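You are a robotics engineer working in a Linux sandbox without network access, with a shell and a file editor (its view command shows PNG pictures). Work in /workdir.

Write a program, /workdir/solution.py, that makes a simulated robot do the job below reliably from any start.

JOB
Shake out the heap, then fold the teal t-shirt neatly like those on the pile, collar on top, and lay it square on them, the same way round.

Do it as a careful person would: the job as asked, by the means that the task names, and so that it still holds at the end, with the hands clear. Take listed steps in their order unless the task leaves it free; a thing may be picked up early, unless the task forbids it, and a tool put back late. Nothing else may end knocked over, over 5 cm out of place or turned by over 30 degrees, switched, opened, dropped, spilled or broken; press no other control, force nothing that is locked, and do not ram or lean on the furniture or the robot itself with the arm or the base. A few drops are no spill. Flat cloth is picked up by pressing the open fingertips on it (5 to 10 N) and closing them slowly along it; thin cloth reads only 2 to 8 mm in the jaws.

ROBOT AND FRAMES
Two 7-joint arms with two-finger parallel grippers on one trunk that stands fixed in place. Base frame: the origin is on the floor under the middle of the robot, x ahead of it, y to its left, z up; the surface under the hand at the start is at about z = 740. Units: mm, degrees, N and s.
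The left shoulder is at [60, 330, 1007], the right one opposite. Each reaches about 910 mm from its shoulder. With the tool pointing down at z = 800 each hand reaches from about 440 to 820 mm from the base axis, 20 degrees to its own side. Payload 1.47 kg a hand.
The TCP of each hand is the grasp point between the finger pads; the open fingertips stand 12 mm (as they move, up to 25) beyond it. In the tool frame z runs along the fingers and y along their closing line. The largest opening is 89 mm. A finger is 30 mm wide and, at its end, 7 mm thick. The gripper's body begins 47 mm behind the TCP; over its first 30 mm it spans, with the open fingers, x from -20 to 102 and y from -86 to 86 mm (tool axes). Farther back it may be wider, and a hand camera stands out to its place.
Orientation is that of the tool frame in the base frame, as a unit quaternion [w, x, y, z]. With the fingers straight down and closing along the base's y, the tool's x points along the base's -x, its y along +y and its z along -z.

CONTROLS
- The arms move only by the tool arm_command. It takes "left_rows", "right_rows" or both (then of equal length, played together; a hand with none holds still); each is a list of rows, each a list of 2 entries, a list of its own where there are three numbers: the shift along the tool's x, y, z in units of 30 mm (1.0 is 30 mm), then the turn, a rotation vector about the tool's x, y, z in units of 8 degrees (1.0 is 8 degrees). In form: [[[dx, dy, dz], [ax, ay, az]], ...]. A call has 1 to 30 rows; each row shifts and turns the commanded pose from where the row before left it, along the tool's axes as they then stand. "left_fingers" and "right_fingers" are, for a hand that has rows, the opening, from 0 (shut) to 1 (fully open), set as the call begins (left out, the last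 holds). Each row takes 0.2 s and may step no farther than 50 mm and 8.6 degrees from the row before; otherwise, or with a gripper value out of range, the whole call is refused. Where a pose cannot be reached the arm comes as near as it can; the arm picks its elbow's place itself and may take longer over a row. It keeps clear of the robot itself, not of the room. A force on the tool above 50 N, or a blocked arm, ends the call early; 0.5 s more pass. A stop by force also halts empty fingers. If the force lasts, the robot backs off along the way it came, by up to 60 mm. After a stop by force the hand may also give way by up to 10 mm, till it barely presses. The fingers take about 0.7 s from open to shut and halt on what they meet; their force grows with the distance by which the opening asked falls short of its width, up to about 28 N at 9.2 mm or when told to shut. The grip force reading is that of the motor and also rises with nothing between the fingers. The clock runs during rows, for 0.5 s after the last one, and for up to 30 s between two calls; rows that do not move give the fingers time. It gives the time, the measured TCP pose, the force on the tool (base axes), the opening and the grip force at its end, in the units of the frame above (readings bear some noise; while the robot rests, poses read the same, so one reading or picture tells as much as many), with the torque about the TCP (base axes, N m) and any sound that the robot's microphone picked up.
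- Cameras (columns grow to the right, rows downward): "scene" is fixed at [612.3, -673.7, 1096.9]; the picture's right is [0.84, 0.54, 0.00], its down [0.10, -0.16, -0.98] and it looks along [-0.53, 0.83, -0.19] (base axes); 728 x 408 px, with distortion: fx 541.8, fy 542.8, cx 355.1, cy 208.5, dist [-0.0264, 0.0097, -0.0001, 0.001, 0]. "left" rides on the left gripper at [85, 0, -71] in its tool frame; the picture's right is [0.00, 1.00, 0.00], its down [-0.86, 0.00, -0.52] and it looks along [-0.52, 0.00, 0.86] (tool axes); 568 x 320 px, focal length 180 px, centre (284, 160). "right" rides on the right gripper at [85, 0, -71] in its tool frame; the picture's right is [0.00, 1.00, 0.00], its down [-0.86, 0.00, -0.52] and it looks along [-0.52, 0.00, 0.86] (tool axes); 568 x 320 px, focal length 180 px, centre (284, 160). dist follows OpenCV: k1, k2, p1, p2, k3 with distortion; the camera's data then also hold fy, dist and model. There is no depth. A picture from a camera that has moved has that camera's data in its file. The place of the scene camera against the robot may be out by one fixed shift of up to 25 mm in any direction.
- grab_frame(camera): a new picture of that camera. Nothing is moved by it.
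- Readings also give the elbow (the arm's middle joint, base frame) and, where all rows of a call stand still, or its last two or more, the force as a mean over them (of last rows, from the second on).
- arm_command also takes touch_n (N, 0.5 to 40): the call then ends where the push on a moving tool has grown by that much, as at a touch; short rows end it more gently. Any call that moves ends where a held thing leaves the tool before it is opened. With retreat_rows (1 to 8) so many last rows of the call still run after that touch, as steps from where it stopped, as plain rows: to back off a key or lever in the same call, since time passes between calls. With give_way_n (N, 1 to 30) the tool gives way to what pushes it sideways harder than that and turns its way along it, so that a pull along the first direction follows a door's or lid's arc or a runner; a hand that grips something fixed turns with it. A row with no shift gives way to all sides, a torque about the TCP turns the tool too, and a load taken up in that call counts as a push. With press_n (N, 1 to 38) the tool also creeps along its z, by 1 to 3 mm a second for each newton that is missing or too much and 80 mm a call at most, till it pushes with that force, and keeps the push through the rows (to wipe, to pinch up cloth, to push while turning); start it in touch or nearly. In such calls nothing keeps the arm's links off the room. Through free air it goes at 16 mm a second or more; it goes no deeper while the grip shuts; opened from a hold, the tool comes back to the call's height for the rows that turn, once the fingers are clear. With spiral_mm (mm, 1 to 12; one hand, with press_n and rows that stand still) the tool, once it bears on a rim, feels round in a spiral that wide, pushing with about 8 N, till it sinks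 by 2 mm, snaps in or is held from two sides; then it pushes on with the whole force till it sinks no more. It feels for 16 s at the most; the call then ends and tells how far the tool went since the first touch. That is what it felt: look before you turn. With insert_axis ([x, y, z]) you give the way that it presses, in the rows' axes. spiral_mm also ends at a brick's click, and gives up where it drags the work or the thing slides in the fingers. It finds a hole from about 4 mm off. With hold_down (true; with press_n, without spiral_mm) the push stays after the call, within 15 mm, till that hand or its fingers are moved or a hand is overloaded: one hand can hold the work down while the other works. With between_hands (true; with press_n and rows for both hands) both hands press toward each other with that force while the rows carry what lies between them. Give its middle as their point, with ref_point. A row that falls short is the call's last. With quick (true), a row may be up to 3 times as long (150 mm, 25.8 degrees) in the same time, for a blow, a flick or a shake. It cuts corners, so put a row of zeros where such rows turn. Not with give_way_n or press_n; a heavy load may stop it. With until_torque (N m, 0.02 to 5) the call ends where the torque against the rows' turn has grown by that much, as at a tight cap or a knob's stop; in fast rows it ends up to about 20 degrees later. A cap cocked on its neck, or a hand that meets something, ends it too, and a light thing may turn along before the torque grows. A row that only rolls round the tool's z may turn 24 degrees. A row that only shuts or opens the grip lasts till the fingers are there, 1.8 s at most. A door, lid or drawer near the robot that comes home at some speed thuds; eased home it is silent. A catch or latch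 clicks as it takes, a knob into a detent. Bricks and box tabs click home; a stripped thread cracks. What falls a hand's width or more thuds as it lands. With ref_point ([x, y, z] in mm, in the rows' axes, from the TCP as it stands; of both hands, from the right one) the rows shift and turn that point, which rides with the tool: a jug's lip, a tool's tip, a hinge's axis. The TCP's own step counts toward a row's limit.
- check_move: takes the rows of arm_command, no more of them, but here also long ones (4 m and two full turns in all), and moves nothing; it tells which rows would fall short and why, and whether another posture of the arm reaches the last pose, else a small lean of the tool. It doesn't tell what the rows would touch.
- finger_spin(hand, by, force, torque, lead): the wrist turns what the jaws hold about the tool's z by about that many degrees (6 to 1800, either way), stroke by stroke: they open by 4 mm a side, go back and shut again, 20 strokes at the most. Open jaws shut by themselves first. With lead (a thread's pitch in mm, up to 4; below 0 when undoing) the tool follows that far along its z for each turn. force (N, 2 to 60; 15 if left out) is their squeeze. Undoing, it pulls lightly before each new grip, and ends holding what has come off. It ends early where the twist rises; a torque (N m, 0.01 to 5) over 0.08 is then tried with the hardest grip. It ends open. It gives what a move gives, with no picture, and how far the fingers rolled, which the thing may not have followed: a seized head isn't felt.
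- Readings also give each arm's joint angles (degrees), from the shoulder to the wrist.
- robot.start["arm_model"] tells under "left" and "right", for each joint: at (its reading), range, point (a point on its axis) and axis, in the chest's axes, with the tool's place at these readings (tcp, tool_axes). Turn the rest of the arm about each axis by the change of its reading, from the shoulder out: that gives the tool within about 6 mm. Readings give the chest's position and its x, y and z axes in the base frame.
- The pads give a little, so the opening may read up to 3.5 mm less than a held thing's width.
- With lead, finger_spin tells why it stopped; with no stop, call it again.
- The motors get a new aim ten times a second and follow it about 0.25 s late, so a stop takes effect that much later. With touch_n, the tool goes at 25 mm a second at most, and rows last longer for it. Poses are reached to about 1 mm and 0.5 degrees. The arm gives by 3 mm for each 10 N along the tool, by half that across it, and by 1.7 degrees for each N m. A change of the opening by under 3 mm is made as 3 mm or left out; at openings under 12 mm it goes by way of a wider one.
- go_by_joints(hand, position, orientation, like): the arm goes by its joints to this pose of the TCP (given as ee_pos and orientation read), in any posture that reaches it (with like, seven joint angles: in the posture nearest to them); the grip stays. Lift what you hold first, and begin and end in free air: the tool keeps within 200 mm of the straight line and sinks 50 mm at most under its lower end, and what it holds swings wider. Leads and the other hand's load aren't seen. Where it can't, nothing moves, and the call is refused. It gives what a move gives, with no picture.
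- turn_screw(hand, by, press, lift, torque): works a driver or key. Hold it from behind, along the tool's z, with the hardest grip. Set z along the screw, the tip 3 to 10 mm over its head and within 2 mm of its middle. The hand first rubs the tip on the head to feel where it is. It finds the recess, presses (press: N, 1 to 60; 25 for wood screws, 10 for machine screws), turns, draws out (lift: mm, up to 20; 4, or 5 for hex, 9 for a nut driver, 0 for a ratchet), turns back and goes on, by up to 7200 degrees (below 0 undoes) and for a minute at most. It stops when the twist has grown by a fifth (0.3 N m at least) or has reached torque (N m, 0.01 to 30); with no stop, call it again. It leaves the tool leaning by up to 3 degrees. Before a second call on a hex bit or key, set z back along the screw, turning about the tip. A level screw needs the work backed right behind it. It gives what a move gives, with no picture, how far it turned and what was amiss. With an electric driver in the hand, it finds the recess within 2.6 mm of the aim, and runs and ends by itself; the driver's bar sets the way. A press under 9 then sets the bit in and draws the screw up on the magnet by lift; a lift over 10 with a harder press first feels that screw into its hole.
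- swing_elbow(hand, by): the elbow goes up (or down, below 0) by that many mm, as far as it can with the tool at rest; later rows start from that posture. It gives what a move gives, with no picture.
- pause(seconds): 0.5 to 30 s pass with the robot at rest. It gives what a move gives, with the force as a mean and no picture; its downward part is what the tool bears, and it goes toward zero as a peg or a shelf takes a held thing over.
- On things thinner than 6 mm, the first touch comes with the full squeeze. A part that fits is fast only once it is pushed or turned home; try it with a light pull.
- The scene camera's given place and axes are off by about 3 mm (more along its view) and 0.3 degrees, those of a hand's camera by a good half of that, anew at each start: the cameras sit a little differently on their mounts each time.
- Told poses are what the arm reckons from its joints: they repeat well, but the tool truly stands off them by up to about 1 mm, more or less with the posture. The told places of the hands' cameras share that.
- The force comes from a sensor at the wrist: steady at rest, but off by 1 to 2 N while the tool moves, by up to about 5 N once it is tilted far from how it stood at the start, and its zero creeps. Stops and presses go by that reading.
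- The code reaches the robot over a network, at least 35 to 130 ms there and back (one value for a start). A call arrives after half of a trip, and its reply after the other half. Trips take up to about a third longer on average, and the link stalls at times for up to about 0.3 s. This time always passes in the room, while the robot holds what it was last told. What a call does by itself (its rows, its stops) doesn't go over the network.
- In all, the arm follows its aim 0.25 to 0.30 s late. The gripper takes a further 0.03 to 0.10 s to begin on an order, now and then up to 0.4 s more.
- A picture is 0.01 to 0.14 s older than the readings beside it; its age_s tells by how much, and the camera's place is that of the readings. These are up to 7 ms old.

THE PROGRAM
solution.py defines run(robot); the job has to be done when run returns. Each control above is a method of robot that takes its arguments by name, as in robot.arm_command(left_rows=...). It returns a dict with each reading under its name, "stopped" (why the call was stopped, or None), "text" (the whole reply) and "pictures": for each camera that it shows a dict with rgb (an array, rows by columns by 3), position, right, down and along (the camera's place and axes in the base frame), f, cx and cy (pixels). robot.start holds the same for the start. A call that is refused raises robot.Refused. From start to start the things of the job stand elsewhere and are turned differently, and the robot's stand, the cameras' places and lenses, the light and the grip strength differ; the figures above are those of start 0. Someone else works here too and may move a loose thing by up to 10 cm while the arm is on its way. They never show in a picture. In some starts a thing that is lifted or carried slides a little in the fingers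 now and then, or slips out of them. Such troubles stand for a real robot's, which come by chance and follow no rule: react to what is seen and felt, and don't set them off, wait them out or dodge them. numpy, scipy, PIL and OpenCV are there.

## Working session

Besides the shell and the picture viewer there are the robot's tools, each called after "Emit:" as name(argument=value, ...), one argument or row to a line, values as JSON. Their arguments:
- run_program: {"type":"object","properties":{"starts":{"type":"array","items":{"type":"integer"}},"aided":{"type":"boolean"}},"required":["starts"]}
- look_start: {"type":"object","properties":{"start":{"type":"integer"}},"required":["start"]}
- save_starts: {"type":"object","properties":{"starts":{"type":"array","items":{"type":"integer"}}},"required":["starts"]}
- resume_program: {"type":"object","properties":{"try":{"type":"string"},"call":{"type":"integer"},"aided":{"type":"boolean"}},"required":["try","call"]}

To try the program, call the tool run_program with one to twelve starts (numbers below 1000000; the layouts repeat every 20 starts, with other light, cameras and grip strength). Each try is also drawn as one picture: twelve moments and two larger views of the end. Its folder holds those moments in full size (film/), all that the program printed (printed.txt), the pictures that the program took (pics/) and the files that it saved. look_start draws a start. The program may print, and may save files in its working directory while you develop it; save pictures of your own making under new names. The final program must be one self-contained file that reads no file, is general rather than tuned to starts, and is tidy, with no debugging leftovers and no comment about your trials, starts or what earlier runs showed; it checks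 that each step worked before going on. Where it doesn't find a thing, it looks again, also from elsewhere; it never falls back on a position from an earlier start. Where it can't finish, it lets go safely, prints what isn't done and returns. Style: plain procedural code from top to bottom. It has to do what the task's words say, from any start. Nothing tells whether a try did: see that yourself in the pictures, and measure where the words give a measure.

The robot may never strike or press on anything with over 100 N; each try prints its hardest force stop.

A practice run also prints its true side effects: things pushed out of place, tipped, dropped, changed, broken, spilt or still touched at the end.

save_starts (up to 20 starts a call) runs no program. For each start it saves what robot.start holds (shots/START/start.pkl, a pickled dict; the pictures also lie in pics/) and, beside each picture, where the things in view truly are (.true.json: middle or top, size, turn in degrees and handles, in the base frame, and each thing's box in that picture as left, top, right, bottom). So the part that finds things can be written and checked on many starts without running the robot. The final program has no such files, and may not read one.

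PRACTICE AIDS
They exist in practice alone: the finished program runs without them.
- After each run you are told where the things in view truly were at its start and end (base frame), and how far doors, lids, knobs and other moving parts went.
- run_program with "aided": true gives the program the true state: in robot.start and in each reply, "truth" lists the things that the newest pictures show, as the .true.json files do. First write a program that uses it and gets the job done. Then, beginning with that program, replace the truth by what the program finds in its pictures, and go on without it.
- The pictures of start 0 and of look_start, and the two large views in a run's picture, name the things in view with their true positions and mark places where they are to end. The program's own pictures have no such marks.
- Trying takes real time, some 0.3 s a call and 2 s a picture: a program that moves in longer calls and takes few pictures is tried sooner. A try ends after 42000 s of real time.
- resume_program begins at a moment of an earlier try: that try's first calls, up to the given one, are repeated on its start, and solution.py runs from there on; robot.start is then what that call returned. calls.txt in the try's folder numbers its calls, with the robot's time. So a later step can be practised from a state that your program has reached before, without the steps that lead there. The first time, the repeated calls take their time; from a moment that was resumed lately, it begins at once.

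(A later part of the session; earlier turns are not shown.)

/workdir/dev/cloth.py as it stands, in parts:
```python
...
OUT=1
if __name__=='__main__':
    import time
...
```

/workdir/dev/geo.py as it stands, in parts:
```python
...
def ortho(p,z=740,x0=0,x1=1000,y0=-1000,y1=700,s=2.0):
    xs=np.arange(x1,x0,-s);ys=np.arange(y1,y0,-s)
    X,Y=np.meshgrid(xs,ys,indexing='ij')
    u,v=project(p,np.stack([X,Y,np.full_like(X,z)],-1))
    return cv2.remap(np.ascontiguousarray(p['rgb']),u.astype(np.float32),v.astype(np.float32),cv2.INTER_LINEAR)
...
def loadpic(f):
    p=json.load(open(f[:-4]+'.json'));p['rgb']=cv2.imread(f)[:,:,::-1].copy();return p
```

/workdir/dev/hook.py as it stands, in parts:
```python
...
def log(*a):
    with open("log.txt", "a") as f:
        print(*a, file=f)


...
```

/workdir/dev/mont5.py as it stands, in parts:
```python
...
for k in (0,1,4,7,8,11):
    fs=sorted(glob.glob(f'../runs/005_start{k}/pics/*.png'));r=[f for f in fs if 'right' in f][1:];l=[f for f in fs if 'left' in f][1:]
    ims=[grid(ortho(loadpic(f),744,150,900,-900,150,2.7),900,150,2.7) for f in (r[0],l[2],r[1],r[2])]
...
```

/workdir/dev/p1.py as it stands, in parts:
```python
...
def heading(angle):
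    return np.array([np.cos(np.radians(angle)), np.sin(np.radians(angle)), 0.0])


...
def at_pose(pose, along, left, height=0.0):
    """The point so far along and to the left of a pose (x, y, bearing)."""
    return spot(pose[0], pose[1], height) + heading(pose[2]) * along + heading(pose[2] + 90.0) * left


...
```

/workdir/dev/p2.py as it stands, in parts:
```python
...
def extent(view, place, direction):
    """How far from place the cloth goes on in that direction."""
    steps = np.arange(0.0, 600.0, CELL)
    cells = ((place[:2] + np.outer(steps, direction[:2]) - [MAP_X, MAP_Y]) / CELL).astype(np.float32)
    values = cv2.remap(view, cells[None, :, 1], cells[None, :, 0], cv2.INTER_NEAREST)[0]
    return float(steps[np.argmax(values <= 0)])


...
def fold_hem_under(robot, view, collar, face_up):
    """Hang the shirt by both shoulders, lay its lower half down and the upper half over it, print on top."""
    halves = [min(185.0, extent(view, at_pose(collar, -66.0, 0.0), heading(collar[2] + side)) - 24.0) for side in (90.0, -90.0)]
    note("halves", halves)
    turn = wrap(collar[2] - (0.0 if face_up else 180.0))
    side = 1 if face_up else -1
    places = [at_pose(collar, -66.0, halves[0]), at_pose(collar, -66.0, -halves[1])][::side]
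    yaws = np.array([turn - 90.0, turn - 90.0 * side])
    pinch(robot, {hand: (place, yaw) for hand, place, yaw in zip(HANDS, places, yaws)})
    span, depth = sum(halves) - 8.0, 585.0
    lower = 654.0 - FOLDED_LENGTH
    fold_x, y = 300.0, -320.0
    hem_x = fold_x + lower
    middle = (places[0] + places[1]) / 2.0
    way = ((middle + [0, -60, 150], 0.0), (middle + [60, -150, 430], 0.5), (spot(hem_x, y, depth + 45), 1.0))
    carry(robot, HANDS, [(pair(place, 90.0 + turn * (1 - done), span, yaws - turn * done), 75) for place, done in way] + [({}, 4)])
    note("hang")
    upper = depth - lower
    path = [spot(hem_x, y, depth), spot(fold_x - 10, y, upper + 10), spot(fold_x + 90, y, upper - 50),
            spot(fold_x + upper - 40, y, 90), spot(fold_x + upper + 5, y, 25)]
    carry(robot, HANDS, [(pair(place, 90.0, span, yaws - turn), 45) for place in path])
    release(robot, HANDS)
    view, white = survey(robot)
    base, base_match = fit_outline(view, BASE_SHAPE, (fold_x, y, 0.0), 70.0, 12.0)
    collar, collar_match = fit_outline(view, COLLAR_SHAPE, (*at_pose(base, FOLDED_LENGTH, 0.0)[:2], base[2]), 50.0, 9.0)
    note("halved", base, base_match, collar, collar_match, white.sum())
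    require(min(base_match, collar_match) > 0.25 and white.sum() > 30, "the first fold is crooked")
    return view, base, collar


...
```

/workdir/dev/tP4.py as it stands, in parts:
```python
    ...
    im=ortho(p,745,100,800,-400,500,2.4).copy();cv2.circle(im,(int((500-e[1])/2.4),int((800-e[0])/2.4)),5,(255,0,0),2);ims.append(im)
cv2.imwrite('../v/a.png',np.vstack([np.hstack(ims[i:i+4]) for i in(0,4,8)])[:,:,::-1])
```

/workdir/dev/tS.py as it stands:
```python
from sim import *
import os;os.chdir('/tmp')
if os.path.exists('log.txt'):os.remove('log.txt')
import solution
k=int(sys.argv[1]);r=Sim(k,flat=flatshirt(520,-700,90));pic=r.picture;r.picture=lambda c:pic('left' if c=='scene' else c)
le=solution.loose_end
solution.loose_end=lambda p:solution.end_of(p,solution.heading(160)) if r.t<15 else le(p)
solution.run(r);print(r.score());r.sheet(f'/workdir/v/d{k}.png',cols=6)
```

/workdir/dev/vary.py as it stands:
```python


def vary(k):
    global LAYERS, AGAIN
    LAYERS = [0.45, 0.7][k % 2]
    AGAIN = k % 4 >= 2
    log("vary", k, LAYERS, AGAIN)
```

View /workdir/v/a.png

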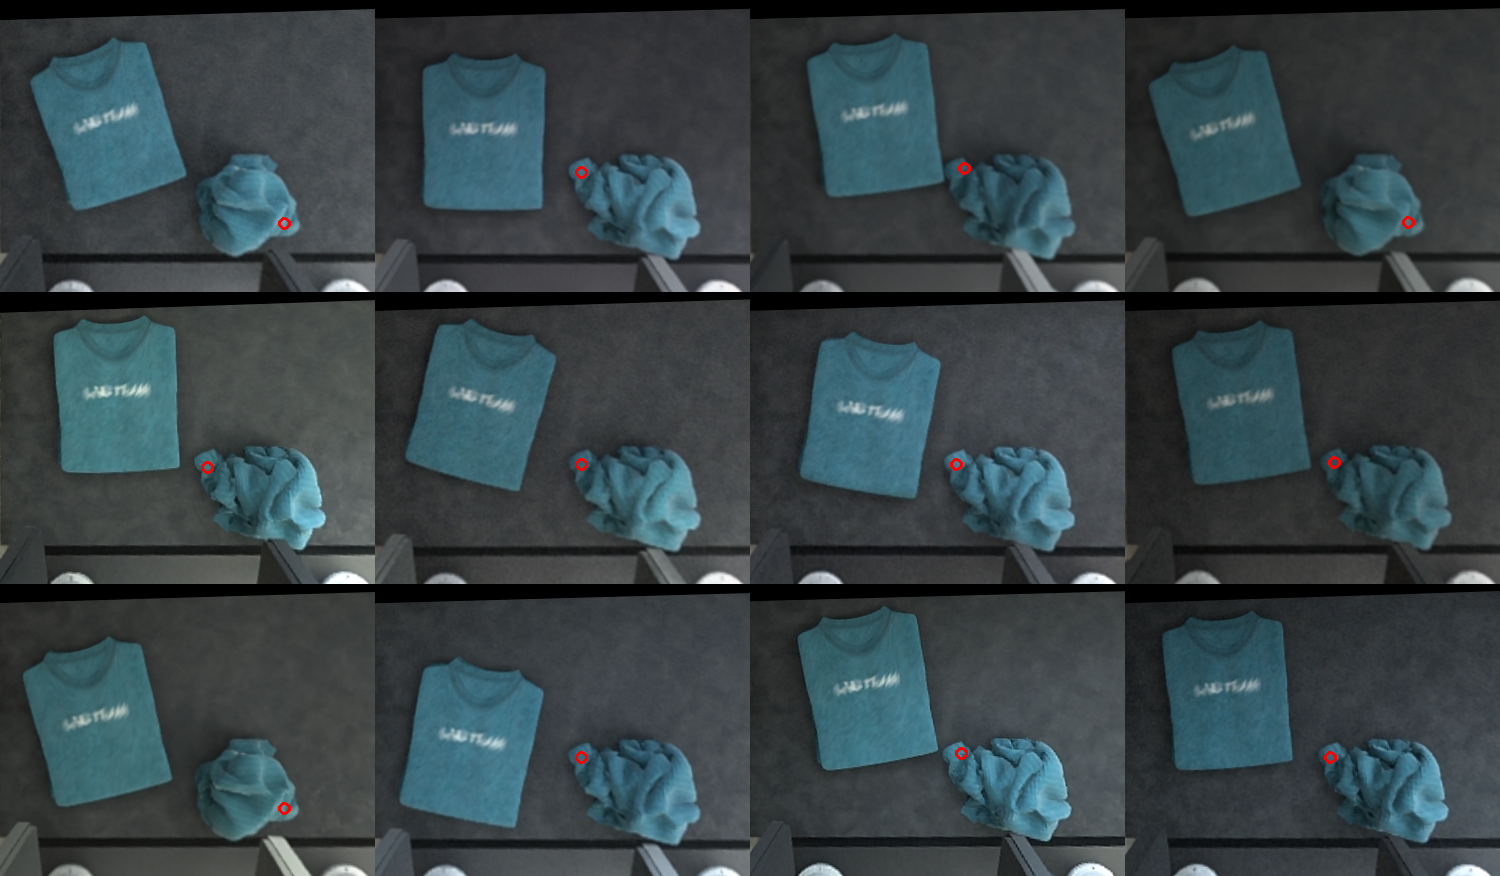

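```bash
cd /workdir/dev; cat p1.py p2.py hook.py vary.py > ../solution.py; cp ../solution.py exp007.py; timeout 300 python tS.py 2 | tail -3 | cut -c1-200; grep -E "NOTE|Error" /tmp/log.txt | tail -8
```

```text
   pinch right layers [4, 4, 4, 4] uv [[-240, 120], [-240, 180], [-210, 90], [-180, 120], [-180, 150], [-180, 180]]
time cap
{'collar': -265, 'fold': -144, 'left': -687, 'right': -824, 'neck': -787, 'up': False, 'top': 252, 'low': -38}
NOTE 45.6 corner [ 320.8 -249.   740. ]
NOTE 54.9 span 682.58
NOTE 65.1 diagonal 649.12 [339.1 398.4] 277.13
NOTE 75.4 span 593.49
NOTE 85.6 pile [526.8 201.2   8.2] 0.97
NOTE 85.6 flat [ 328.  -702.5   89.2] 0.84 [380.6 -59.5  84. ] 0.92 0
NOTE 85.6 halves [185.0, 185.0]
NOTE 111.2 pile [526.8 201.2   8.2] 0.97
```

```bash
cd /workdir/dev; grep -A22 "halves" /tmp/log.txt | cut -c1-170
```

```text
NOTE 85.6 halves [185.0, 185.0]
#45 t=89.0 w=46 fold_hem_under/pinch n=11 
     l [557.6, -144.5, 786.6] err [-0.  0.  0.] F [0.0, -0.0, -0.0] op 40.050000000000004 J [44, 56, -1, 62, 1, 62, -143] ey 140
     r [192.0, -104.8, 788.0] err [ 0. -0. -0.] F [0.0, 0.0, -0.0] op 40.050000000000004 J [3, -28, 63, 164, 43, 44, 2] ey -289
#46 t=90.3 w=46 fold_hem_under/pinch n=2 
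     l [557.6, -144.5, 764.6] err [-0.  0.  0.] F [0.0, -0.0, -0.0] op 40.050000000000004 J [44, 58, -1, 62, 1, 60, -143] ey 138
     r [191.9, -104.8, 766.0] err [-0. -0. -0.] F [0.0, 0.0, -0.0] op 40.050000000000004 J [0, -19, 66, 165, 39, 34, 5] ey -283
#47 t=91.5 w=47 fold_hem_under/pinch n=1 
     l [557.7, -144.5, 764.6] err [ 0. -0.  0.] F [-0.2, -0.1, 0.1] op 4.0 J [44, 58, -1, 62, 1, 60, -143] ey 138
     r [191.9, -104.9, 765.9] err [ 0. -0. -0.] F [0.0, 0.0, -0.0] op 0.0 J [2, -18, 64, 165, 37, 34, 6] ey -285
#48 t=92.8 w=47 fold_hem_under/pinch n=2 
     r [192.0, -104.7, 788.1] err [0. 0. 0.] F [0.0, 0.0, -0.0] op 66.75 J [8, -24, 57, 164, 38, 41, 5] ey -300
#49 t=94.2 w=48 fold_hem_under/pinch n=2 
     r [192.0, -104.8, 766.0] err [ 0. -0. -0.] F [0.0, 0.0, -0.0] op 66.75 J [7, -16, 58, 165, 33, 32, 9] ey -292
#50 t=95.3 w=49 fold_hem_under/pinch n=1 
     r [192.0, -104.8, 765.9] err [ 0.  0. -0.] F [0.0, 0.0, -0.0] op 0.0 J [8, -15, 56, 166, 32, 32, 10] ey -294
#51 t=98.1 w=51 free_left_hand n=9 
     r [330.0, -620.0, 1214.6] err [0. 0. 0.] F [0.0, 0.0, -0.0] op 0.0 J [-31, -9, -14, 85, -2, 104, 2] ey -342
#52 t=103.8 w=55 free_left_hand n=24 
     l [418.8, -278.0, 864.5] err [-0. -0.  0.] F [-0.0, -0.0, -0.0] op 4.0 J [56, 50, 5, 61, -5, 64, 2] ey 111
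#53 t=105.0 w=56 free_left_hand/release n=1 
     l [418.8, -278.0, 864.5] err [0. 0. 0.] F [-0.0, -0.0, -0.0] op 26.7 J [57, 50, 5, 61, -4, 64, 2] ey 111
#54 t=106.3 w=58 free_left_hand/raise_hands n=2 
```

```bash
cd /workdir/dev; python - <<'E'
s=open('p2.py').read()
s=s.replace('''    places = [at_pose(collar, -66.0, halves[0]), at_pose(collar, -66.0, -halves[1])][::side]
''','''    places = [at_pose(collar, -150.0, left) for left in (halves[0], -halves[1])][::side]
    forward = heading(collar[2])
    places = [place + forward * np.clip(extent(view, place, forward) - 33.0, 55.0, 86.0) for place in places]
''')
open('p2.py','w').write(s)
E
cat p1.py p2.py hook.py vary.py > ../solution.py; cp ../solution.py exp007.py; timeout 400 python tS.py 2 | tail -9 | cut -c1-200; grep -E "NOTE|Error" /tmp/log.txt | tail -8
```

```text
   pinch left layers [2, 2, 2, 2] uv [209. 592.]
   !! call 31 {'left j6': -5} {'left': [69.0, 16.0, 2.0, 130.0, -1.0, 34.0, 11.0], 'right': [-59.0, 5.0, -7.0, 146.0, 1.0, 29.0, -22.0]}
   pinch left layers [2, 2, 2, 2] uv [-188.  594.]
   !! call 37 right pinch layers [0, 0, 4, 2]
   !! call 40 right pinch layers [0, 0, 4, 4]
Starting over: the fingers caught no cloth
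   pinch right layers [3, 4, 4, 4] uv [[-240, 570], [-210, 540], [-210, 570], [-180, 600], [-180, 630], [-150, 600], [-150, 630], [-120, 570], [-120, 600]]
time cap
{'collar': -205, 'fold': -144, 'left': -748, 'right': -786, 'neck': -864, 'up': False, 'top': 282, 'low': -38}
NOTE 45.6 corner [ 320.8 -249.   740. ]
NOTE 54.9 span 682.58
NOTE 65.1 diagonal 649.12 [339.1 398.4] 277.13
NOTE 75.4 span 593.49
NOTE 85.6 pile [526.8 201.2   8.2] 0.97
NOTE 85.6 flat [ 328.  -702.5   89.2] 0.84 [380.6 -59.5  84. ] 0.92 0
NOTE 85.6 halves [185.0, 185.0]
NOTE 111.2 pile [526.8 201.2   8.2] 0.97
```

Emit:
run_program(
  starts=[0,1,2,3,4,5,6,7,8,9,10,11],
  aided=true,
)

```text
start 0: the simulator could not run this start; take another

start 1: the program ran to its end; ended at 125 s after 64 calls; force stops 0; side effects: lab tee is still touched; picture: runs/007_start1/film.png
truly, at the start (base frame, mm): teal lab t-shirt middle [334.0, -112.0, 784.0], its own corners (two of the hem, then the upper outer ends) [[427.0, -104.0, 744.0], [323.0, -131.0, 742.0], [414.0, 13.0, 752.0], [402.0, -172.0, 741.0]], the middle of its top edge [224.0, -81.0, 745.0], 12% lying open; folded teal t-shirt middle [486.0, 238.0, 769.0], turned -90.0 degrees; folded teal t-shirt middle [503.0, 241.0, 749.0], turned -93.0 degrees
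truly, at the end (base frame, mm): teal lab t-shirt middle [283.0, -245.0, 752.0], its own corners (two of the hem, then the upper outer ends) [[235.0, -649.0, 756.0], [451.0, -362.0, 742.0], [379.0, -77.0, 777.0], [306.0, -132.0, 753.0]], the middle of its top edge [369.0, -3.0, 742.0], 33% lying open; peg block middle [285.0, -910.0, 750.0], turned -90.0 degrees; draining stand middle [440.0, -910.0, 754.0], turned -90.0 degrees
Starting over: the fingers caught no cloth
Starting over: stopped in row 5 (left hand): the arm was blocked (forearm on something outside); the commanded pose is now the measured one
time cap

start 2: the program ran to its end; ended at 128 s after 61 calls; force stops 0; side effects: lab tee is still touched; picture: runs/007_start2/film.png
truly, at the start (base frame, mm): teal lab t-shirt middle [334.0, -112.0, 784.0], its own corners (two of the hem, then the upper outer ends) [[427.0, -104.0, 744.0], [323.0, -131.0, 742.0], [414.0, 13.0, 752.0], [402.0, -172.0, 741.0]], the middle of its top edge [224.0, -81.0, 745.0], 12% lying open; folded teal t-shirt middle [527.0, 200.0, 769.0], turned -82.0 degrees; folded teal t-shirt middle [541.0, 214.0, 749.0], turned -85.0 degrees
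truly, at the end (base frame, mm): teal lab t-shirt middle [303.0, -412.0, 747.0], its own corners (two of the hem, then the upper outer ends) [[208.0, 12.0, 756.0], [527.0, -250.0, 742.0], [282.0, -757.0, 745.0], [539.0, -377.0, 742.0]], the middle of its top edge [306.0, -672.0, 742.0], 51% lying open; folded teal t-shirt middle [527.0, 200.0, 769.0], turned -82.0 degrees; folded teal t-shirt middle [541.0, 214.0, 749.0], turned -85.0 degrees
Starting over: the fingers caught no cloth
time cap

start 3: the program ran to its end; ended at 125 s after 54 calls; force stops 0; side effects: lab tee is still touched; picture: runs/007_start3/film.png
truly, at the start (base frame, mm): teal lab t-shirt middle [317.0, -67.0, 784.0], its own corners (two of the hem, then the upper outer ends) [[223.0, -75.0, 744.0], [327.0, -49.0, 742.0], [237.0, -193.0, 752.0], [248.0, -8.0, 741.0]], the middle of its top edge [426.0, -99.0, 745.0], 12% lying open; folded teal t-shirt middle [489.0, 261.0, 769.0], turned -74.0 degrees; folded teal t-shirt middle [501.0, 271.0, 749.0], turned -77.0 degrees
truly, at the end (base frame, mm): teal lab t-shirt middle [404.0, -560.0, 803.0], its own corners (two of the hem, then the upper outer ends) [[463.0, -438.0, 742.0], [349.0, -226.0, 741.0], [433.0, -571.0, 741.0], [429.0, -735.0, 863.0]], the middle of its top edge [422.0, -729.0, 958.0], 28% lying open; draining stand middle [440.0, -910.0, 754.0], turned -90.0 degrees; draining peg middle [309.0, -960.0, 793.0], turned -90.0 degrees; peg block middle [285.0, -910.0, 750.0], turned -90.0 degrees
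time cap

start 4: the program ran to its end; ended at 125 s after 59 calls; force stops 0; side effects: lab tee is still touched; picture: runs/007_start4/film.png
truly, at the start (base frame, mm): teal lab t-shirt middle [333.0, -112.0, 784.0], its own corners (two of the hem, then the upper outer ends) [[427.0, -104.0, 744.0], [323.0, -131.0, 742.0], [414.0, 13.0, 752.0], [402.0, -172.0, 741.0]], the middle of its top edge [224.0, -81.0, 745.0], 12% lying open; folded teal t-shirt middle [553.0, 220.0, 769.0], turned -87.0 degrees; folded teal t-shirt middle [568.0, 227.0, 749.0], turned -90.0 degrees
truly, at the end (base frame, mm): teal lab t-shirt middle [308.0, -386.0, 749.0], its own corners (two of the hem, then the upper outer ends) [[490.0, -242.0, 745.0], [209.0, 29.0, 742.0], [558.0, -292.0, 742.0], [238.0, -684.0, 741.0]], the middle of its top edge [404.0, -620.0, 742.0], 54% lying open; folded teal t-shirt middle [553.0, 220.0, 769.0], turned -87.0 degrees
time cap

start 5: the program ran to its end; ended at 131 s after 61 calls; force stops 0; side effects: lab tee is still touched; picture: runs/007_start5/film.png
truly, at the start (base frame, mm): teal lab t-shirt middle [334.0, -112.0, 784.0], its own corners (two of the hem, then the upper outer ends) [[427.0, -104.0, 744.0], [323.0, -131.0, 742.0], [414.0, 13.0, 752.0], [402.0, -172.0, 741.0]], the middle of its top edge [224.0, -81.0, 745.0], 12% lying open; folded teal t-shirt middle [535.0, 242.0, 769.0], turned -105.0 degrees; folded teal t-shirt middle [550.0, 248.0, 749.0], turned -108.0 degrees
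truly, at the end (base frame, mm): teal lab t-shirt middle [279.0, -432.0, 753.0], its own corners (two of the hem, then the upper outer ends) [[217.0, -6.0, 743.0], [463.0, -265.0, 742.0], [230.0, -753.0, 760.0], [493.0, -462.0, 741.0]], the middle of its top edge [197.0, -697.0, 742.0], 39% lying open; peg block middle [285.0, -910.0, 750.0], turned -90.0 degrees; draining peg middle [309.0, -960.0, 793.0], turned -90.0 degrees; draining stand middle [440.0, -910.0, 754.0], turned -90.0 degrees; folded teal t-shirt middle [535.0, 242.0, 769.0], turned -105.0 degrees; folded teal t-shirt middle [550.0, 248.0, 749.0], turned -108.0 degrees
Starting over: the fingers caught no cloth
time cap

start 6: the program ran to its end; ended at 63 s after 42 calls; force stops 0; side effects: lab tee is still touched; picture: runs/007_start6/film.png
truly, at the start (base frame, mm): teal lab t-shirt middle [333.0, -112.0, 784.0], its own corners (two of the hem, then the upper outer ends) [[427.0, -104.0, 744.0], [323.0, -131.0, 742.0], [414.0, 13.0, 752.0], [402.0, -172.0, 741.0]], the middle of its top edge [224.0, -81.0, 745.0], 12% lying open; folded teal t-shirt middle [509.0, 212.0, 769.0], turned -100.0 degrees; folded teal t-shirt middle [524.0, 213.0, 749.0], turned -102.0 degrees
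truly, at the end (base frame, mm): teal lab t-shirt middle [333.0, -112.0, 782.0], its own corners (two of the hem, then the upper outer ends) [[427.0, -104.0, 744.0], [322.0, -132.0, 742.0], [412.0, 15.0, 751.0], [402.0, -172.0, 741.0]], the middle of its top edge [223.0, -73.0, 745.0], 12% lying open; folded teal t-shirt middle [509.0, 212.0, 769.0], turned -100.0 degrees; folded teal t-shirt middle [524.0, 213.0, 749.0], turned -102.0 degrees
Starting over: the fingers caught no cloth
Starting over: the fingers caught no cloth
Starting over: the fingers caught no cloth

start 7: the program ran to its end; ended at 126 s after 59 calls; force stops 0; side effects: lab tee is still touched; picture: runs/007_start7/film.png
truly, at the start (base frame, mm): teal lab t-shirt middle [334.0, -112.0, 784.0], its own corners (two of the hem, then the upper outer ends) [[427.0, -104.0, 744.0], [323.0, -131.0, 742.0], [414.0, 13.0, 752.0], [402.0, -172.0, 741.0]], the middle of its top edge [224.0, -81.0, 745.0], 12% lying open; folded teal t-shirt middle [535.0, 224.0, 769.0], turned -82.0 degrees
truly, at the end (base frame, mm): teal lab t-shirt middle [554.0, -382.0, 1160.0], its own corners (two of the hem, then the upper outer ends) [[504.0, 12.0, 1213.0], [608.0, -104.0, 1009.0], [539.0, -663.0, 1060.0], [538.0, -454.0, 942.0]], the middle of its top edge [537.0, -653.0, 1272.0], 19% lying open
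Starting over: the fingers caught no cloth
time cap

start 8: the program ran to its end; ended at 127 s after 54 calls; force stops 0; side effects: lab tee is still touched; picture: runs/007_start8/film.png
truly, at the start (base frame, mm): teal lab t-shirt middle [317.0, -67.0, 784.0], its own corners (two of the hem, then the upper outer ends) [[223.0, -75.0, 744.0], [327.0, -49.0, 742.0], [237.0, -193.0, 752.0], [248.0, -8.0, 741.0]], the middle of its top edge [426.0, -99.0, 745.0], 12% lying open; folded teal t-shirt middle [474.0, 264.0, 769.0], turned -76.0 degrees; folded teal t-shirt middle [487.0, 276.0, 749.0], turned -79.0 degrees
truly, at the end (base frame, mm): teal lab t-shirt middle [353.0, -360.0, 746.0], its own corners (two of the hem, then the upper outer ends) [[475.0, -444.0, 742.0], [227.0, -748.0, 767.0], [660.0, -503.0, 747.0], [185.0, 17.0, 744.0]], the middle of its top edge [522.0, -152.0, 742.0], 65% lying open; peg block middle [285.0, -910.0, 750.0], turned -90.0 degrees
time cap

start 9: the program ran to its end; ended at 127 s after 64 calls; force stops 0; side effects: lab tee is still touched; picture: runs/007_start9/film.png
truly, at the start (base frame, mm): teal lab t-shirt middle [334.0, -112.0, 784.0], its own corners (two of the hem, then the upper outer ends) [[427.0, -104.0, 744.0], [323.0, -131.0, 742.0], [414.0, 13.0, 752.0], [402.0, -172.0, 741.0]], the middle of its top edge [224.0, -81.0, 745.0], 12% lying open; folded teal t-shirt middle [429.0, 264.0, 769.0], turned -101.0 degrees; folded teal t-shirt middle [444.0, 267.0, 749.0], turned -104.0 degrees
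truly, at the end (base frame, mm): teal lab t-shirt middle [398.0, -314.0, 746.0], its own corners (two of the hem, then the upper outer ends) [[234.0, -614.0, 762.0], [466.0, -622.0, 742.0], [757.0, -165.0, 746.0], [286.0, -138.0, 745.0]], the middle of its top edge [406.0, -27.0, 742.0], 73% lying open; peg block middle [285.0, -910.0, 750.0], turned -90.0 degrees; draining stand middle [440.0, -910.0, 754.0], turned -90.0 degrees
Starting over: the fingers caught no cloth
Starting over: stopped in row 5 (left hand): the arm was blocked (forearm on something outside); the commanded pose is now the measured one
time cap

start 10: the program ran to its end; ended at 126 s after 65 calls; force stops 0; side effects: lab tee is still touched; picture: runs/007_start10/film.png
truly, at the start (base frame, mm): teal lab t-shirt middle [333.0, -112.0, 784.0], its own corners (two of the hem, then the upper outer ends) [[427.0, -104.0, 744.0], [323.0, -131.0, 742.0], [414.0, 13.0, 752.0], [402.0, -172.0, 741.0]], the middle of its top edge [224.0, -81.0, 745.0], 12% lying open; folded teal t-shirt middle [552.0, 215.0, 769.0], turned -80.0 degrees; folded teal t-shirt middle [566.0, 230.0, 749.0], turned -83.0 degrees
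truly, at the end (base frame, mm): teal lab t-shirt middle [392.0, -327.0, 746.0], its own corners (two of the hem, then the upper outer ends) [[246.0, -644.0, 750.0], [481.0, -535.0, 742.0], [735.0, -164.0, 747.0], [315.0, -159.0, 745.0]], the middle of its top edge [383.0, -31.0, 742.0], 73% lying open; peg block middle [285.0, -910.0, 750.0], turned -90.0 degrees; draining stand middle [440.0, -910.0, 754.0], turned -90.0 degrees
Starting over: the fingers caught no cloth
Starting over: stopped in row 5 (left hand): the arm was blocked; the commanded pose is now the measured one
time cap

start 11: the program ran to its end; ended at 118 s after 58 calls; force stops 0; side effects: none; picture: runs/007_start11/film.png
truly, at the start (base frame, mm): teal lab t-shirt middle [334.0, -112.0, 784.0], its own corners (two of the hem, then the upper outer ends) [[427.0, -104.0, 744.0], [323.0, -131.0, 742.0], [414.0, 13.0, 752.0], [402.0, -172.0, 741.0]], the middle of its top edge [224.0, -81.0, 745.0], 12% lying open; folded teal t-shirt middle [546.0, 251.0, 769.0], turned -85.0 degrees; folded teal t-shirt middle [561.0, 262.0, 749.0], turned -88.0 degrees
truly, at the end (base frame, mm): teal lab t-shirt middle [387.0, -317.0, 745.0], its own corners (two of the hem, then the upper outer ends) [[252.0, -661.0, 742.0], [543.0, -682.0, 742.0], [724.0, -148.0, 745.0], [350.0, -150.0, 746.0]], the middle of its top edge [367.0, -18.0, 742.0], 78% lying open
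Starting over: the fingers caught no cloth
Starting over: stopped in row 5 (left hand): the arm was blocked (forearm on something outside); the commanded pose is now the measured one
ts})
    ~~~~^^^^^^^^^^^^^^^^^^^^^^^^^^^^^^^^^^^^^^^^^^^^^^^^^^^^^^^^^^
  File "solution.py", line 150, in move
    require(touch, reply["stopped"])
    ~~~~~~~^^^^^^^^^^^^^^^^^^^^^^^^^
  File "solution.py", line 26, in require
    raise Setback(trouble)
<run_path>.Setback: stopped in row 2 (left hand): the arm was blocked (forearm on something outside); the commanded pose is now the measured one
```

```bash
cd /workdir
for k in 1 2 3 4 5 6 7 8 9 10 11; do echo "== $k"; grep -E "^NOTE|stopped" runs/007_start$k/log.txt | grep -v " pile " | grep -v "force on the tool changed" | cut -c1-150; done; ls runs/007_start0 runs/007_start0/pics; tail -12 runs/007_start0/log.txt
```

```text
== 1
NOTE 64.1 corner [ 361.4 -257.7  740. ]
NOTE 78.7 span 708.75
NOTE 89.3 diagonal 678.12 [348.7 267.5] 211.01
NOTE 103.4 span 531.17
#55 t=114.0 w=5301 survey/raise_hands n=5 stopped in row 5 (left hand): the arm was blocked (forearm on something outside); the commanded pose is now 
== 2
NOTE 67.3 corner [ 412.5 -273.   740. ]
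NOTE 78.9 span 702.49
NOTE 89.9 diagonal 697.57 [595.7 169.6] 169.57
NOTE 109.8 corner [ 369.  -210.2  740. ]
NOTE 121.8 span 719.38
== 3
NOTE 53.0 corner [ 412.3 -470.9  740. ]
NOTE 77.2 corner [ 392.1 -374.9  740. ]
NOTE 91.5 span 634.94
NOTE 102.6 diagonal 594.45 [197.9 415.9] 185.04
NOTE 121.2 corner [ 325.5 -220.3  740. ]
== 4
NOTE 53.6 corner [ 350.5 -366.3  740. ]
NOTE 63.9 span 593.54
NOTE 73.7 diagonal 583.31 [297.9 384.7] 332.99
NOTE 95.8 corner [ 412.  -270.2  740. ]
NOTE 108.2 span 706.23
NOTE 118.1 diagonal 688.73 [428.4 346.8] 182.97
== 5
NOTE 69.4 corner [ 401.6 -240.   740. ]
NOTE 80.7 span 692.14
NOTE 91.2 diagonal 689.4 [396.3 241.2] 99.7
NOTE 110.7 corner [ 397.8 -212.7  740. ]
NOTE 125.0 span 739.06
== 6
== 7
NOTE 71.2 corner [ 327.6 -234.5  740. ]
NOTE 86.9 span 707.07
NOTE 97.7 diagonal 687.54 [635.1 289.7] 289.7
NOTE 118.5 corner [ 341.8 -263.7  740. ]
== 8
NOTE 49.0 corner [ 435.3 -238.9  740. ]
NOTE 61.5 span 714.37
NOTE 72.5 diagonal 681.48 [450.3 433.1] 168.59
NOTE 95.3 corner [ 357.4 -155.6  740. ]
NOTE 110.5 span 744.89
NOTE 121.7 diagonal 729.34 [229.4 453.6] 301.03
== 9
NOTE 68.1 corner [ 352.  -241.8  740. ]
NOTE 84.7 span 703.86
NOTE 94.8 diagonal 694.49 [323.5 318.9] 206.81
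NOTE 105.4 span 525.4
#55 t=116.0 w=5085 survey/raise_hands n=5 stopped in row 5 (left hand): the arm was blocked (forearm on something outside); the commanded pose is now 
== 10
NOTE 66.4 corner [ 399.1 -248.8  740. ]
NOTE 81.3 span 709.31
NOTE 92.0 diagonal 687.51 [379.3 285.8] 167.68
NOTE 103.8 span 549.0
#55 t=113.9 w=5051 survey/raise_hands n=5 stopped in row 5 (left hand): the arm was blocked; the commanded pose is now the measured one
== 11
NOTE 67.2 corner [ 369.4 -200.8  740. ]
NOTE 79.1 span 744.8
NOTE 89.6 diagonal 725.42 [255.5 446.8] 285.24
NOTE 104.5 span 552.23
#55 t=114.2 w=4719 survey/raise_hands n=5 stopped in row 5 (left hand): the arm was blocked (forearm on something outside); the commanded pose is now 
#58 t=117.6 w=4728 free_left_hand/raise_hands n=2 stopped in row 2 (left hand): the arm was blocked (forearm on something outside); the commanded pose
    require(touch, reply["stopped"])
<run_path>.Setback: stopped in row 5 (left hand): the arm was blocked (forearm on something outside); the commanded pose is now the measured one
    require(touch, reply["stopped"])
<run_path>.Setback: stopped in row 2 (left hand): the arm was blocked (forearm on something outside); the commanded pose is now the measured one
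runs/007_start0:
log.txt
pics
printed.txt
solution.py

runs/007_start0/pics:
000_left.json
000_left.png
000_right.json
000_right.png
000_scene.json
000_scene.png
004_left.json
004_left.png
007_left.json
007_left.png
008_right.json
008_right.png
015_scene.json
015_scene.png
017_left.json
017_left.png
028_scene.json
028_scene.png
030_left.json
030_left.png
043_left.json
043_left.png
#33 pic left
   TRUTH {"centre": [254.0, -321.0, 752.0], "corners": [[201.0, 24.0, 759.0], [190.0, -678.0, 759.0], [242.0, -711.0, 741.0], [273.0, 6.0, 751.0]], "top_z": 780.0, "own_corners": [[229.0, -705.0, 741.0], [358.0, -342.0, 746.0], [209.0, 26.0, 752.0], [479.0, -355.0, 741.0]], "lies_open": 0.34, "neck": [234.0, -89.0, 768.0]}
NOTE 77.1 diagonal 692.3 [308.5 272.7] 86.61
#34 t=78.4 w=3942 shake_out/release n=1 
     r [216.2, -695.1, 785.6] err [-0.  0.  0.] F [0.0, -0.2, 0.2] op 26.8 J [-33, 7, -33, 145, 8, 29, -28] ey -398
#35 t=80.6 w=4050 _run_code/shake_out n=4 
     l [434.0, 191.5, 1232.4] err [-0. -1. -1.] F [-0.6, -0.2, 0.4] op 88.8 J [34, -21, -10, 98, -4, 88, 24] ey 370
     r [215.7, -695.3, 896.0] err [-1. -0.  0.] F [-0.1, -0.2, 0.1] op 26.8 J [-33, -10, -33, 139, -8, 49, -16] ey -349
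#36 t=83.1 w=4134 shake_out/pinch n=9 
     r [217.5, -3.8, 786.9] err [ 1. -1.  0.] F [0.0, -0.1, 0.0] op 40.0 J [26, 1, 39, 151, -2, 29, -9] ey -280
#37 t=84.1 w=4180 shake_out/pinch n=2 
     r [218.4, -1.0, 768.7] err [2. 2. 4.] F [0.7, -2.0, 9.2] op 40.8 J [26, 6, 37, 151, -9, 24, -4] ey -270
```

```bash
cd /workdir; head -42 runs/007_start6/log.txt | cut -c1-200; grep -B9 -A12 "blocked" runs/007_start11/log.txt | cut -c1-200 | head -40
```

```text
vary 6 0.45 True
#1 t=3.9 w=11 _run_code/start_posture n=0 
     l [433.8, 192.4, 1233.6] err [0. 0. 0.] F [-0.2, 0.0, 0.0] op 88.7 J [19, -21, 1, 98, 1, 88, 20] ey 347
     r [385.2, -388.8, 1056.6] err [0. 0. 0.] F [-0.1, 0.0, -0.1] op 88.7 J [-58, -38, 35, 128, 21, 84, 149] ey -192
#2 t=7.6 w=22 _run_code/start_posture n=0 
     l [434.1, 192.3, 1233.7] err [0. 0. 0.] F [0.1, 0.0, 0.6] op 88.7 J [19, -21, 1, 98, 1, 88, 20] ey 347
     r [452.7, -330.7, 1248.4] err [0. 0. 0.] F [0.0, -0.1, 0.0] op 88.7 J [-1, -22, 1, 97, 0, 88, 0] ey -328
#3 pic left
   TRUTH {"centre": [333.0, -112.0, 784.0], "corners": [[224.0, -41.0, 750.0], [270.0, -188.0, 802.0], [424.0, -183.0, 743.0], [399.0, 33.0, 747.0]], "top_z": 884.0, "own_corners": [[427.0, -104.0, 74
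NOTE 7.6 pile [517.9 211.2 -10.5] 0.86
#4 t=9.0 w=29 survey/raise_hands n=2 
     l [433.8, 191.9, 1323.6] err [-0. -0. -0.] F [0.0, 0.0, 0.2] op 88.7 J [18, -10, 2, 70, 0, 105, 20] ey 328
     r [452.3, -330.3, 1338.7] err [-0.  0.  0.] F [-0.4, -0.1, -0.2] op 88.7 J [-1, -10, 1, 68, 0, 105, 0] ey -329
#5 t=10.0 w=32 survey/raise_hands n=1 
     l [433.7, 193.2, 1233.1] err [-0.  1. -1.] F [0.2, -0.1, 0.3] op 88.7 J [18, -21, 2, 98, 0, 88, 20] ey 345
     r [453.0, -330.4, 1248.5] err [ 0. -0. -0.] F [0.2, -0.1, -0.3] op 88.7 J [-1, -22, 1, 97, 0, 88, 0] ey -328
#6 pic left
#7 pic right
NOTE 10.0 pile [517.9 211.2  -9.8] 0.86
#8 t=13.0 w=97 shake_out/pinch n=7 
     r [202.1, -90.1, 812.4] err [-1.  1.  1.] F [0.0, 0.1, -0.1] op 40.1 J [16, -28, 50, 165, 35, 40, 34] ey -322
#9 t=16.3 w=314 shake_out/pinch n=4 
     r [202.5, -92.7, 764.7] err [-1. -1.  0.] F [0.1, 0.1, -0.1] op 40.1 J [8, -14, 59, 166, 30, 24, 39] ey -292
#10 t=17.5 w=381 shake_out/pinch n=1 
     r [202.5, -92.7, 764.7] err [0. 0. 0.] F [0.1, 0.1, 0.0] op 0.0 J [8, -14, 59, 166, 30, 24, 39] ey -292
#11 t=18.5 w=435 shake_out/pinch n=2 
     r [203.3, -91.3, 811.6] err [ 0. -0.  0.] F [-0.3, -0.1, -0.1] op 67.3 J [16, -28, 50, 165, 35, 40, 34] ey -322
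#12 t=21.0 w=549 shake_out/pinch n=4 
     r [203.2, -90.8, 764.6] err [0. 0. 0.] F [0.0, 0.0, -0.1] op 67.3 J [8, -13, 59, 166, 30, 24, 38] ey -291
#13 t=22.4 w=616 shake_out/pinch n=1 
     r [202.7, -91.3, 764.5] err [-0. -0. -0.] F [-0.3, 0.1, 0.2] op 0.0 J [8, -14, 58, 166, 30, 24, 38] ey -292
#14 t=23.6 w=679 free_left_hand/release n=1 
     l [434.0, 192.7, 1234.0] err [-0.  0.  0.] F [-0.1, -0.1, 0.2] op 26.8 J [18, -21, 2, 98, 0, 88, 20] ey 345
#15 t=24.6 w=734 free_left_hand/raise_hands n=2 
     l [434.2, 193.2, 1323.1] err [ 0.  0. -1.] F [0.1, -0.1, -0.2] op 26.8 J [18, -10, 2, 70, 0, 105, 20] ey 327
#16 t=25.9 w=809 free_left_hand/raise_hands n=1 
     l [433.7, 191.8, 1234.4] err [-0. -0.  1.] F [0.0, -0.2, 0.1] op 88.7 J [17, -21, 2, 98, 1, 88, 20] ey 344
#17 t=27.1 w=864 survey/raise_hands n=2 
     l [434.0, 192.0, 1324.7] err [0. 0. 0.] F [-0.1, -0.4, 0.3] op 88.7 J [17, -10, 3, 69, 0, 105, 20] ey 327
     r [202.4, -91.3, 854.6] err [-0. -0.  0.] F [0.1, 0.0, -0.3] op 0.0 J [18, -38, 44, 162, 33, 52, 34] ey -342
#18 t=28.7 w=906 survey/raise_hands n=5 
     l [434.4, 191.7, 1233.5] err [ 0. -1. -0.] F [-0.2, 0.1, 0.1] op 88.7 J [17, -21, 3, 98, 1, 88, 20] ey 344
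#52 t=110.7 w=4608 spread_flat/lay_toward_robot n=24 
     l [216.1, -104.9, 788.4] err [1. 3. 2.] F [-0.1, 0.5, -0.4] op 4.0 J [94, 17, -23, 130, 11, 35, 2] ey 197
     r [214.3, -643.8, 788.0] err [-1.  1.  1.] F [-0.2, -0.2, 0.1] op 3.6 J [-39, -2, -25, 154, -2, 28, -18] ey -372
#53 t=111.8 w=4659 spread_flat/release n=1 
     l [216.1, -104.9, 788.4] err [-0. -0.  0.] F [-0.2, 0.4, -0.2] op 26.6 J [94, 17, -23, 130, 11, 35, 2] ey 197
     r [214.3, -643.8, 788.0] err [0. 0. 0.] F [-0.6, -0.2, 0.2] op 26.3 J [-39, -2, -25, 154, -2, 28, -18] ey -372
#54 t=112.8 w=4697 survey/raise_hands n=2 
     l [216.7, -104.3, 878.6] err [1. 1. 0.] F [-0.1, 0.7, -0.4] op 26.6 J [95, 5, -25, 127, 3, 48, 8] ey 253
     r [213.8, -644.1, 877.1] err [-0. -0. -1.] F [-0.4, -0.2, -0.4] op 26.3 J [-40, -17, -23, 149, -9, 47, -12] ey -320
#55 t=114.2 w=4719 survey/raise_hands n=5 stopped in row 5 (left hand): the arm was blocked (forearm on something outside); the commanded pose is now the measured one
     l [336.3, 52.8, 1067.8] err [ -98. -139. -166.] F [2.0, -0.5, -1.0] op 88.6 J [83, -27, -28, 125, -18, 73, 33] ey 425
     r [350.8, -473.0, 1084.0] err [-102. -143. -165.] F [5.4, 3.1, 10.9] op 88.9 J [-25, -38, -3, 134, 2, 75, -7] ey -273
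#56 t=115.6 w=4722 free_left_hand/release n=1 
     l [334.5, 52.3, 1068.4] err [-2. -1.  1.] F [-0.3, 0.2, -0.1] op 26.3 J [83, -27, -28, 125, -18, 73, 33] ey 426
#57 t=116.6 w=4725 free_left_hand/raise_hands n=2 
     l [334.3, 52.7, 1158.5] err [-0.  0.  0.] F [-0.3, 0.5, -0.5] op 26.3 J [84, -25, -26, 108, -16, 87, 30] ey 411
#58 t=117.6 w=4728 free_left_hand/raise_hands n=2 stopped in row 2 (left hand): the arm was blocked (forearm on something outside); the commanded pose is now the measured one
     l [372.5, 101.6, 1188.2] err [-62. -91. -46.] F [-0.6, 0.3, -0.3] op 88.9 J [78, -27, -27, 105, -18, 89, 34] ey 423
Traceback (most recent call last):
  File "solution.py", line 606, in run
    view, base, collar = fold_hem_under(robot, *spread_flat(robot))
                                                ~~~~~~~~~~~^^^^^^^
  File "solution.py", line 501, in spread_flat
    view, white = survey(robot)
                  ~~~~~~^^^^^^^
  File "solution.py", line 383, in survey
    raise_hands(robot, {hand: lookout(hand) for hand in HANDS})
    ~~~~~~~~~~~^^^^^^^^^^^^^^^^^^^^^^^^^^^^^^^^^^^^^^^^^^^^^^^^
  File "solution.py", line 378, in raise_hands
    move(robot, [(targets, 120)], {hand: 1.0 for hand in targets})
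    ~~~~^^^^^^^^^^^^^^^^^^^^^^^^^^^^^^^^^^^^^^^^^^^^^^^^^^^^^^^^^^
  File "solution.py", line 150, in move
    require(touch, reply["stopped"])
    ~~~~~~~^^^^^^^^^^^^^^^^^^^^^^^^^
  File "solution.py", line 26, in require
    raise Setback(trouble)
<run_path>.Setback: stopped in row 5 (left hand): the arm was blocked (forearm on something outside); the commanded pose is now the measured one

During handling of the above exception, another exception occurred:
```

```bash
cd /workdir/dev; cat > mont.py <<'E'
"""mont.py run starts [first] : top views of the hand pictures, one row a start"""
from geo import *
import glob,sys,re
def tops(run,k):
    d=f'../runs/{run}_start{k}';return [f for f in sorted(glob.glob(d+'/pics/*.png')) if not f.endswith('scene.png') and '/000_' not in f]
if __name__=='__main__':
    run=sys.argv[1];ks=sys.argv[2].split(',');a=int(sys.argv[3]);n=int(sys.argv[4]);s=float(sys.argv[5]) if len(sys.argv)>5 else 3.2
    rows=[]
    for k in ks:
        ims=[]
        for f in tops(run,k)[a:a+n]:
            im=np.clip(ortho(loadpic(f),744,110,850,-850,130,s)*1.4,0,255).astype(np.uint8);cv2.putText(im,f'{k} '+f.split('/')[-1][:5],(3,12),0,.45,(255,255,0),1);ims.append(im);z=im*0
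        rows.append(np.hstack(ims+[z]*(n-len(ims))))
    cv2.imwrite('../v/a.png',np.vstack(rows)[:,:,::-1])
E
python mont.py 007 1,2,5,7,9,10,11 3 6
```

```text
(no output)
```

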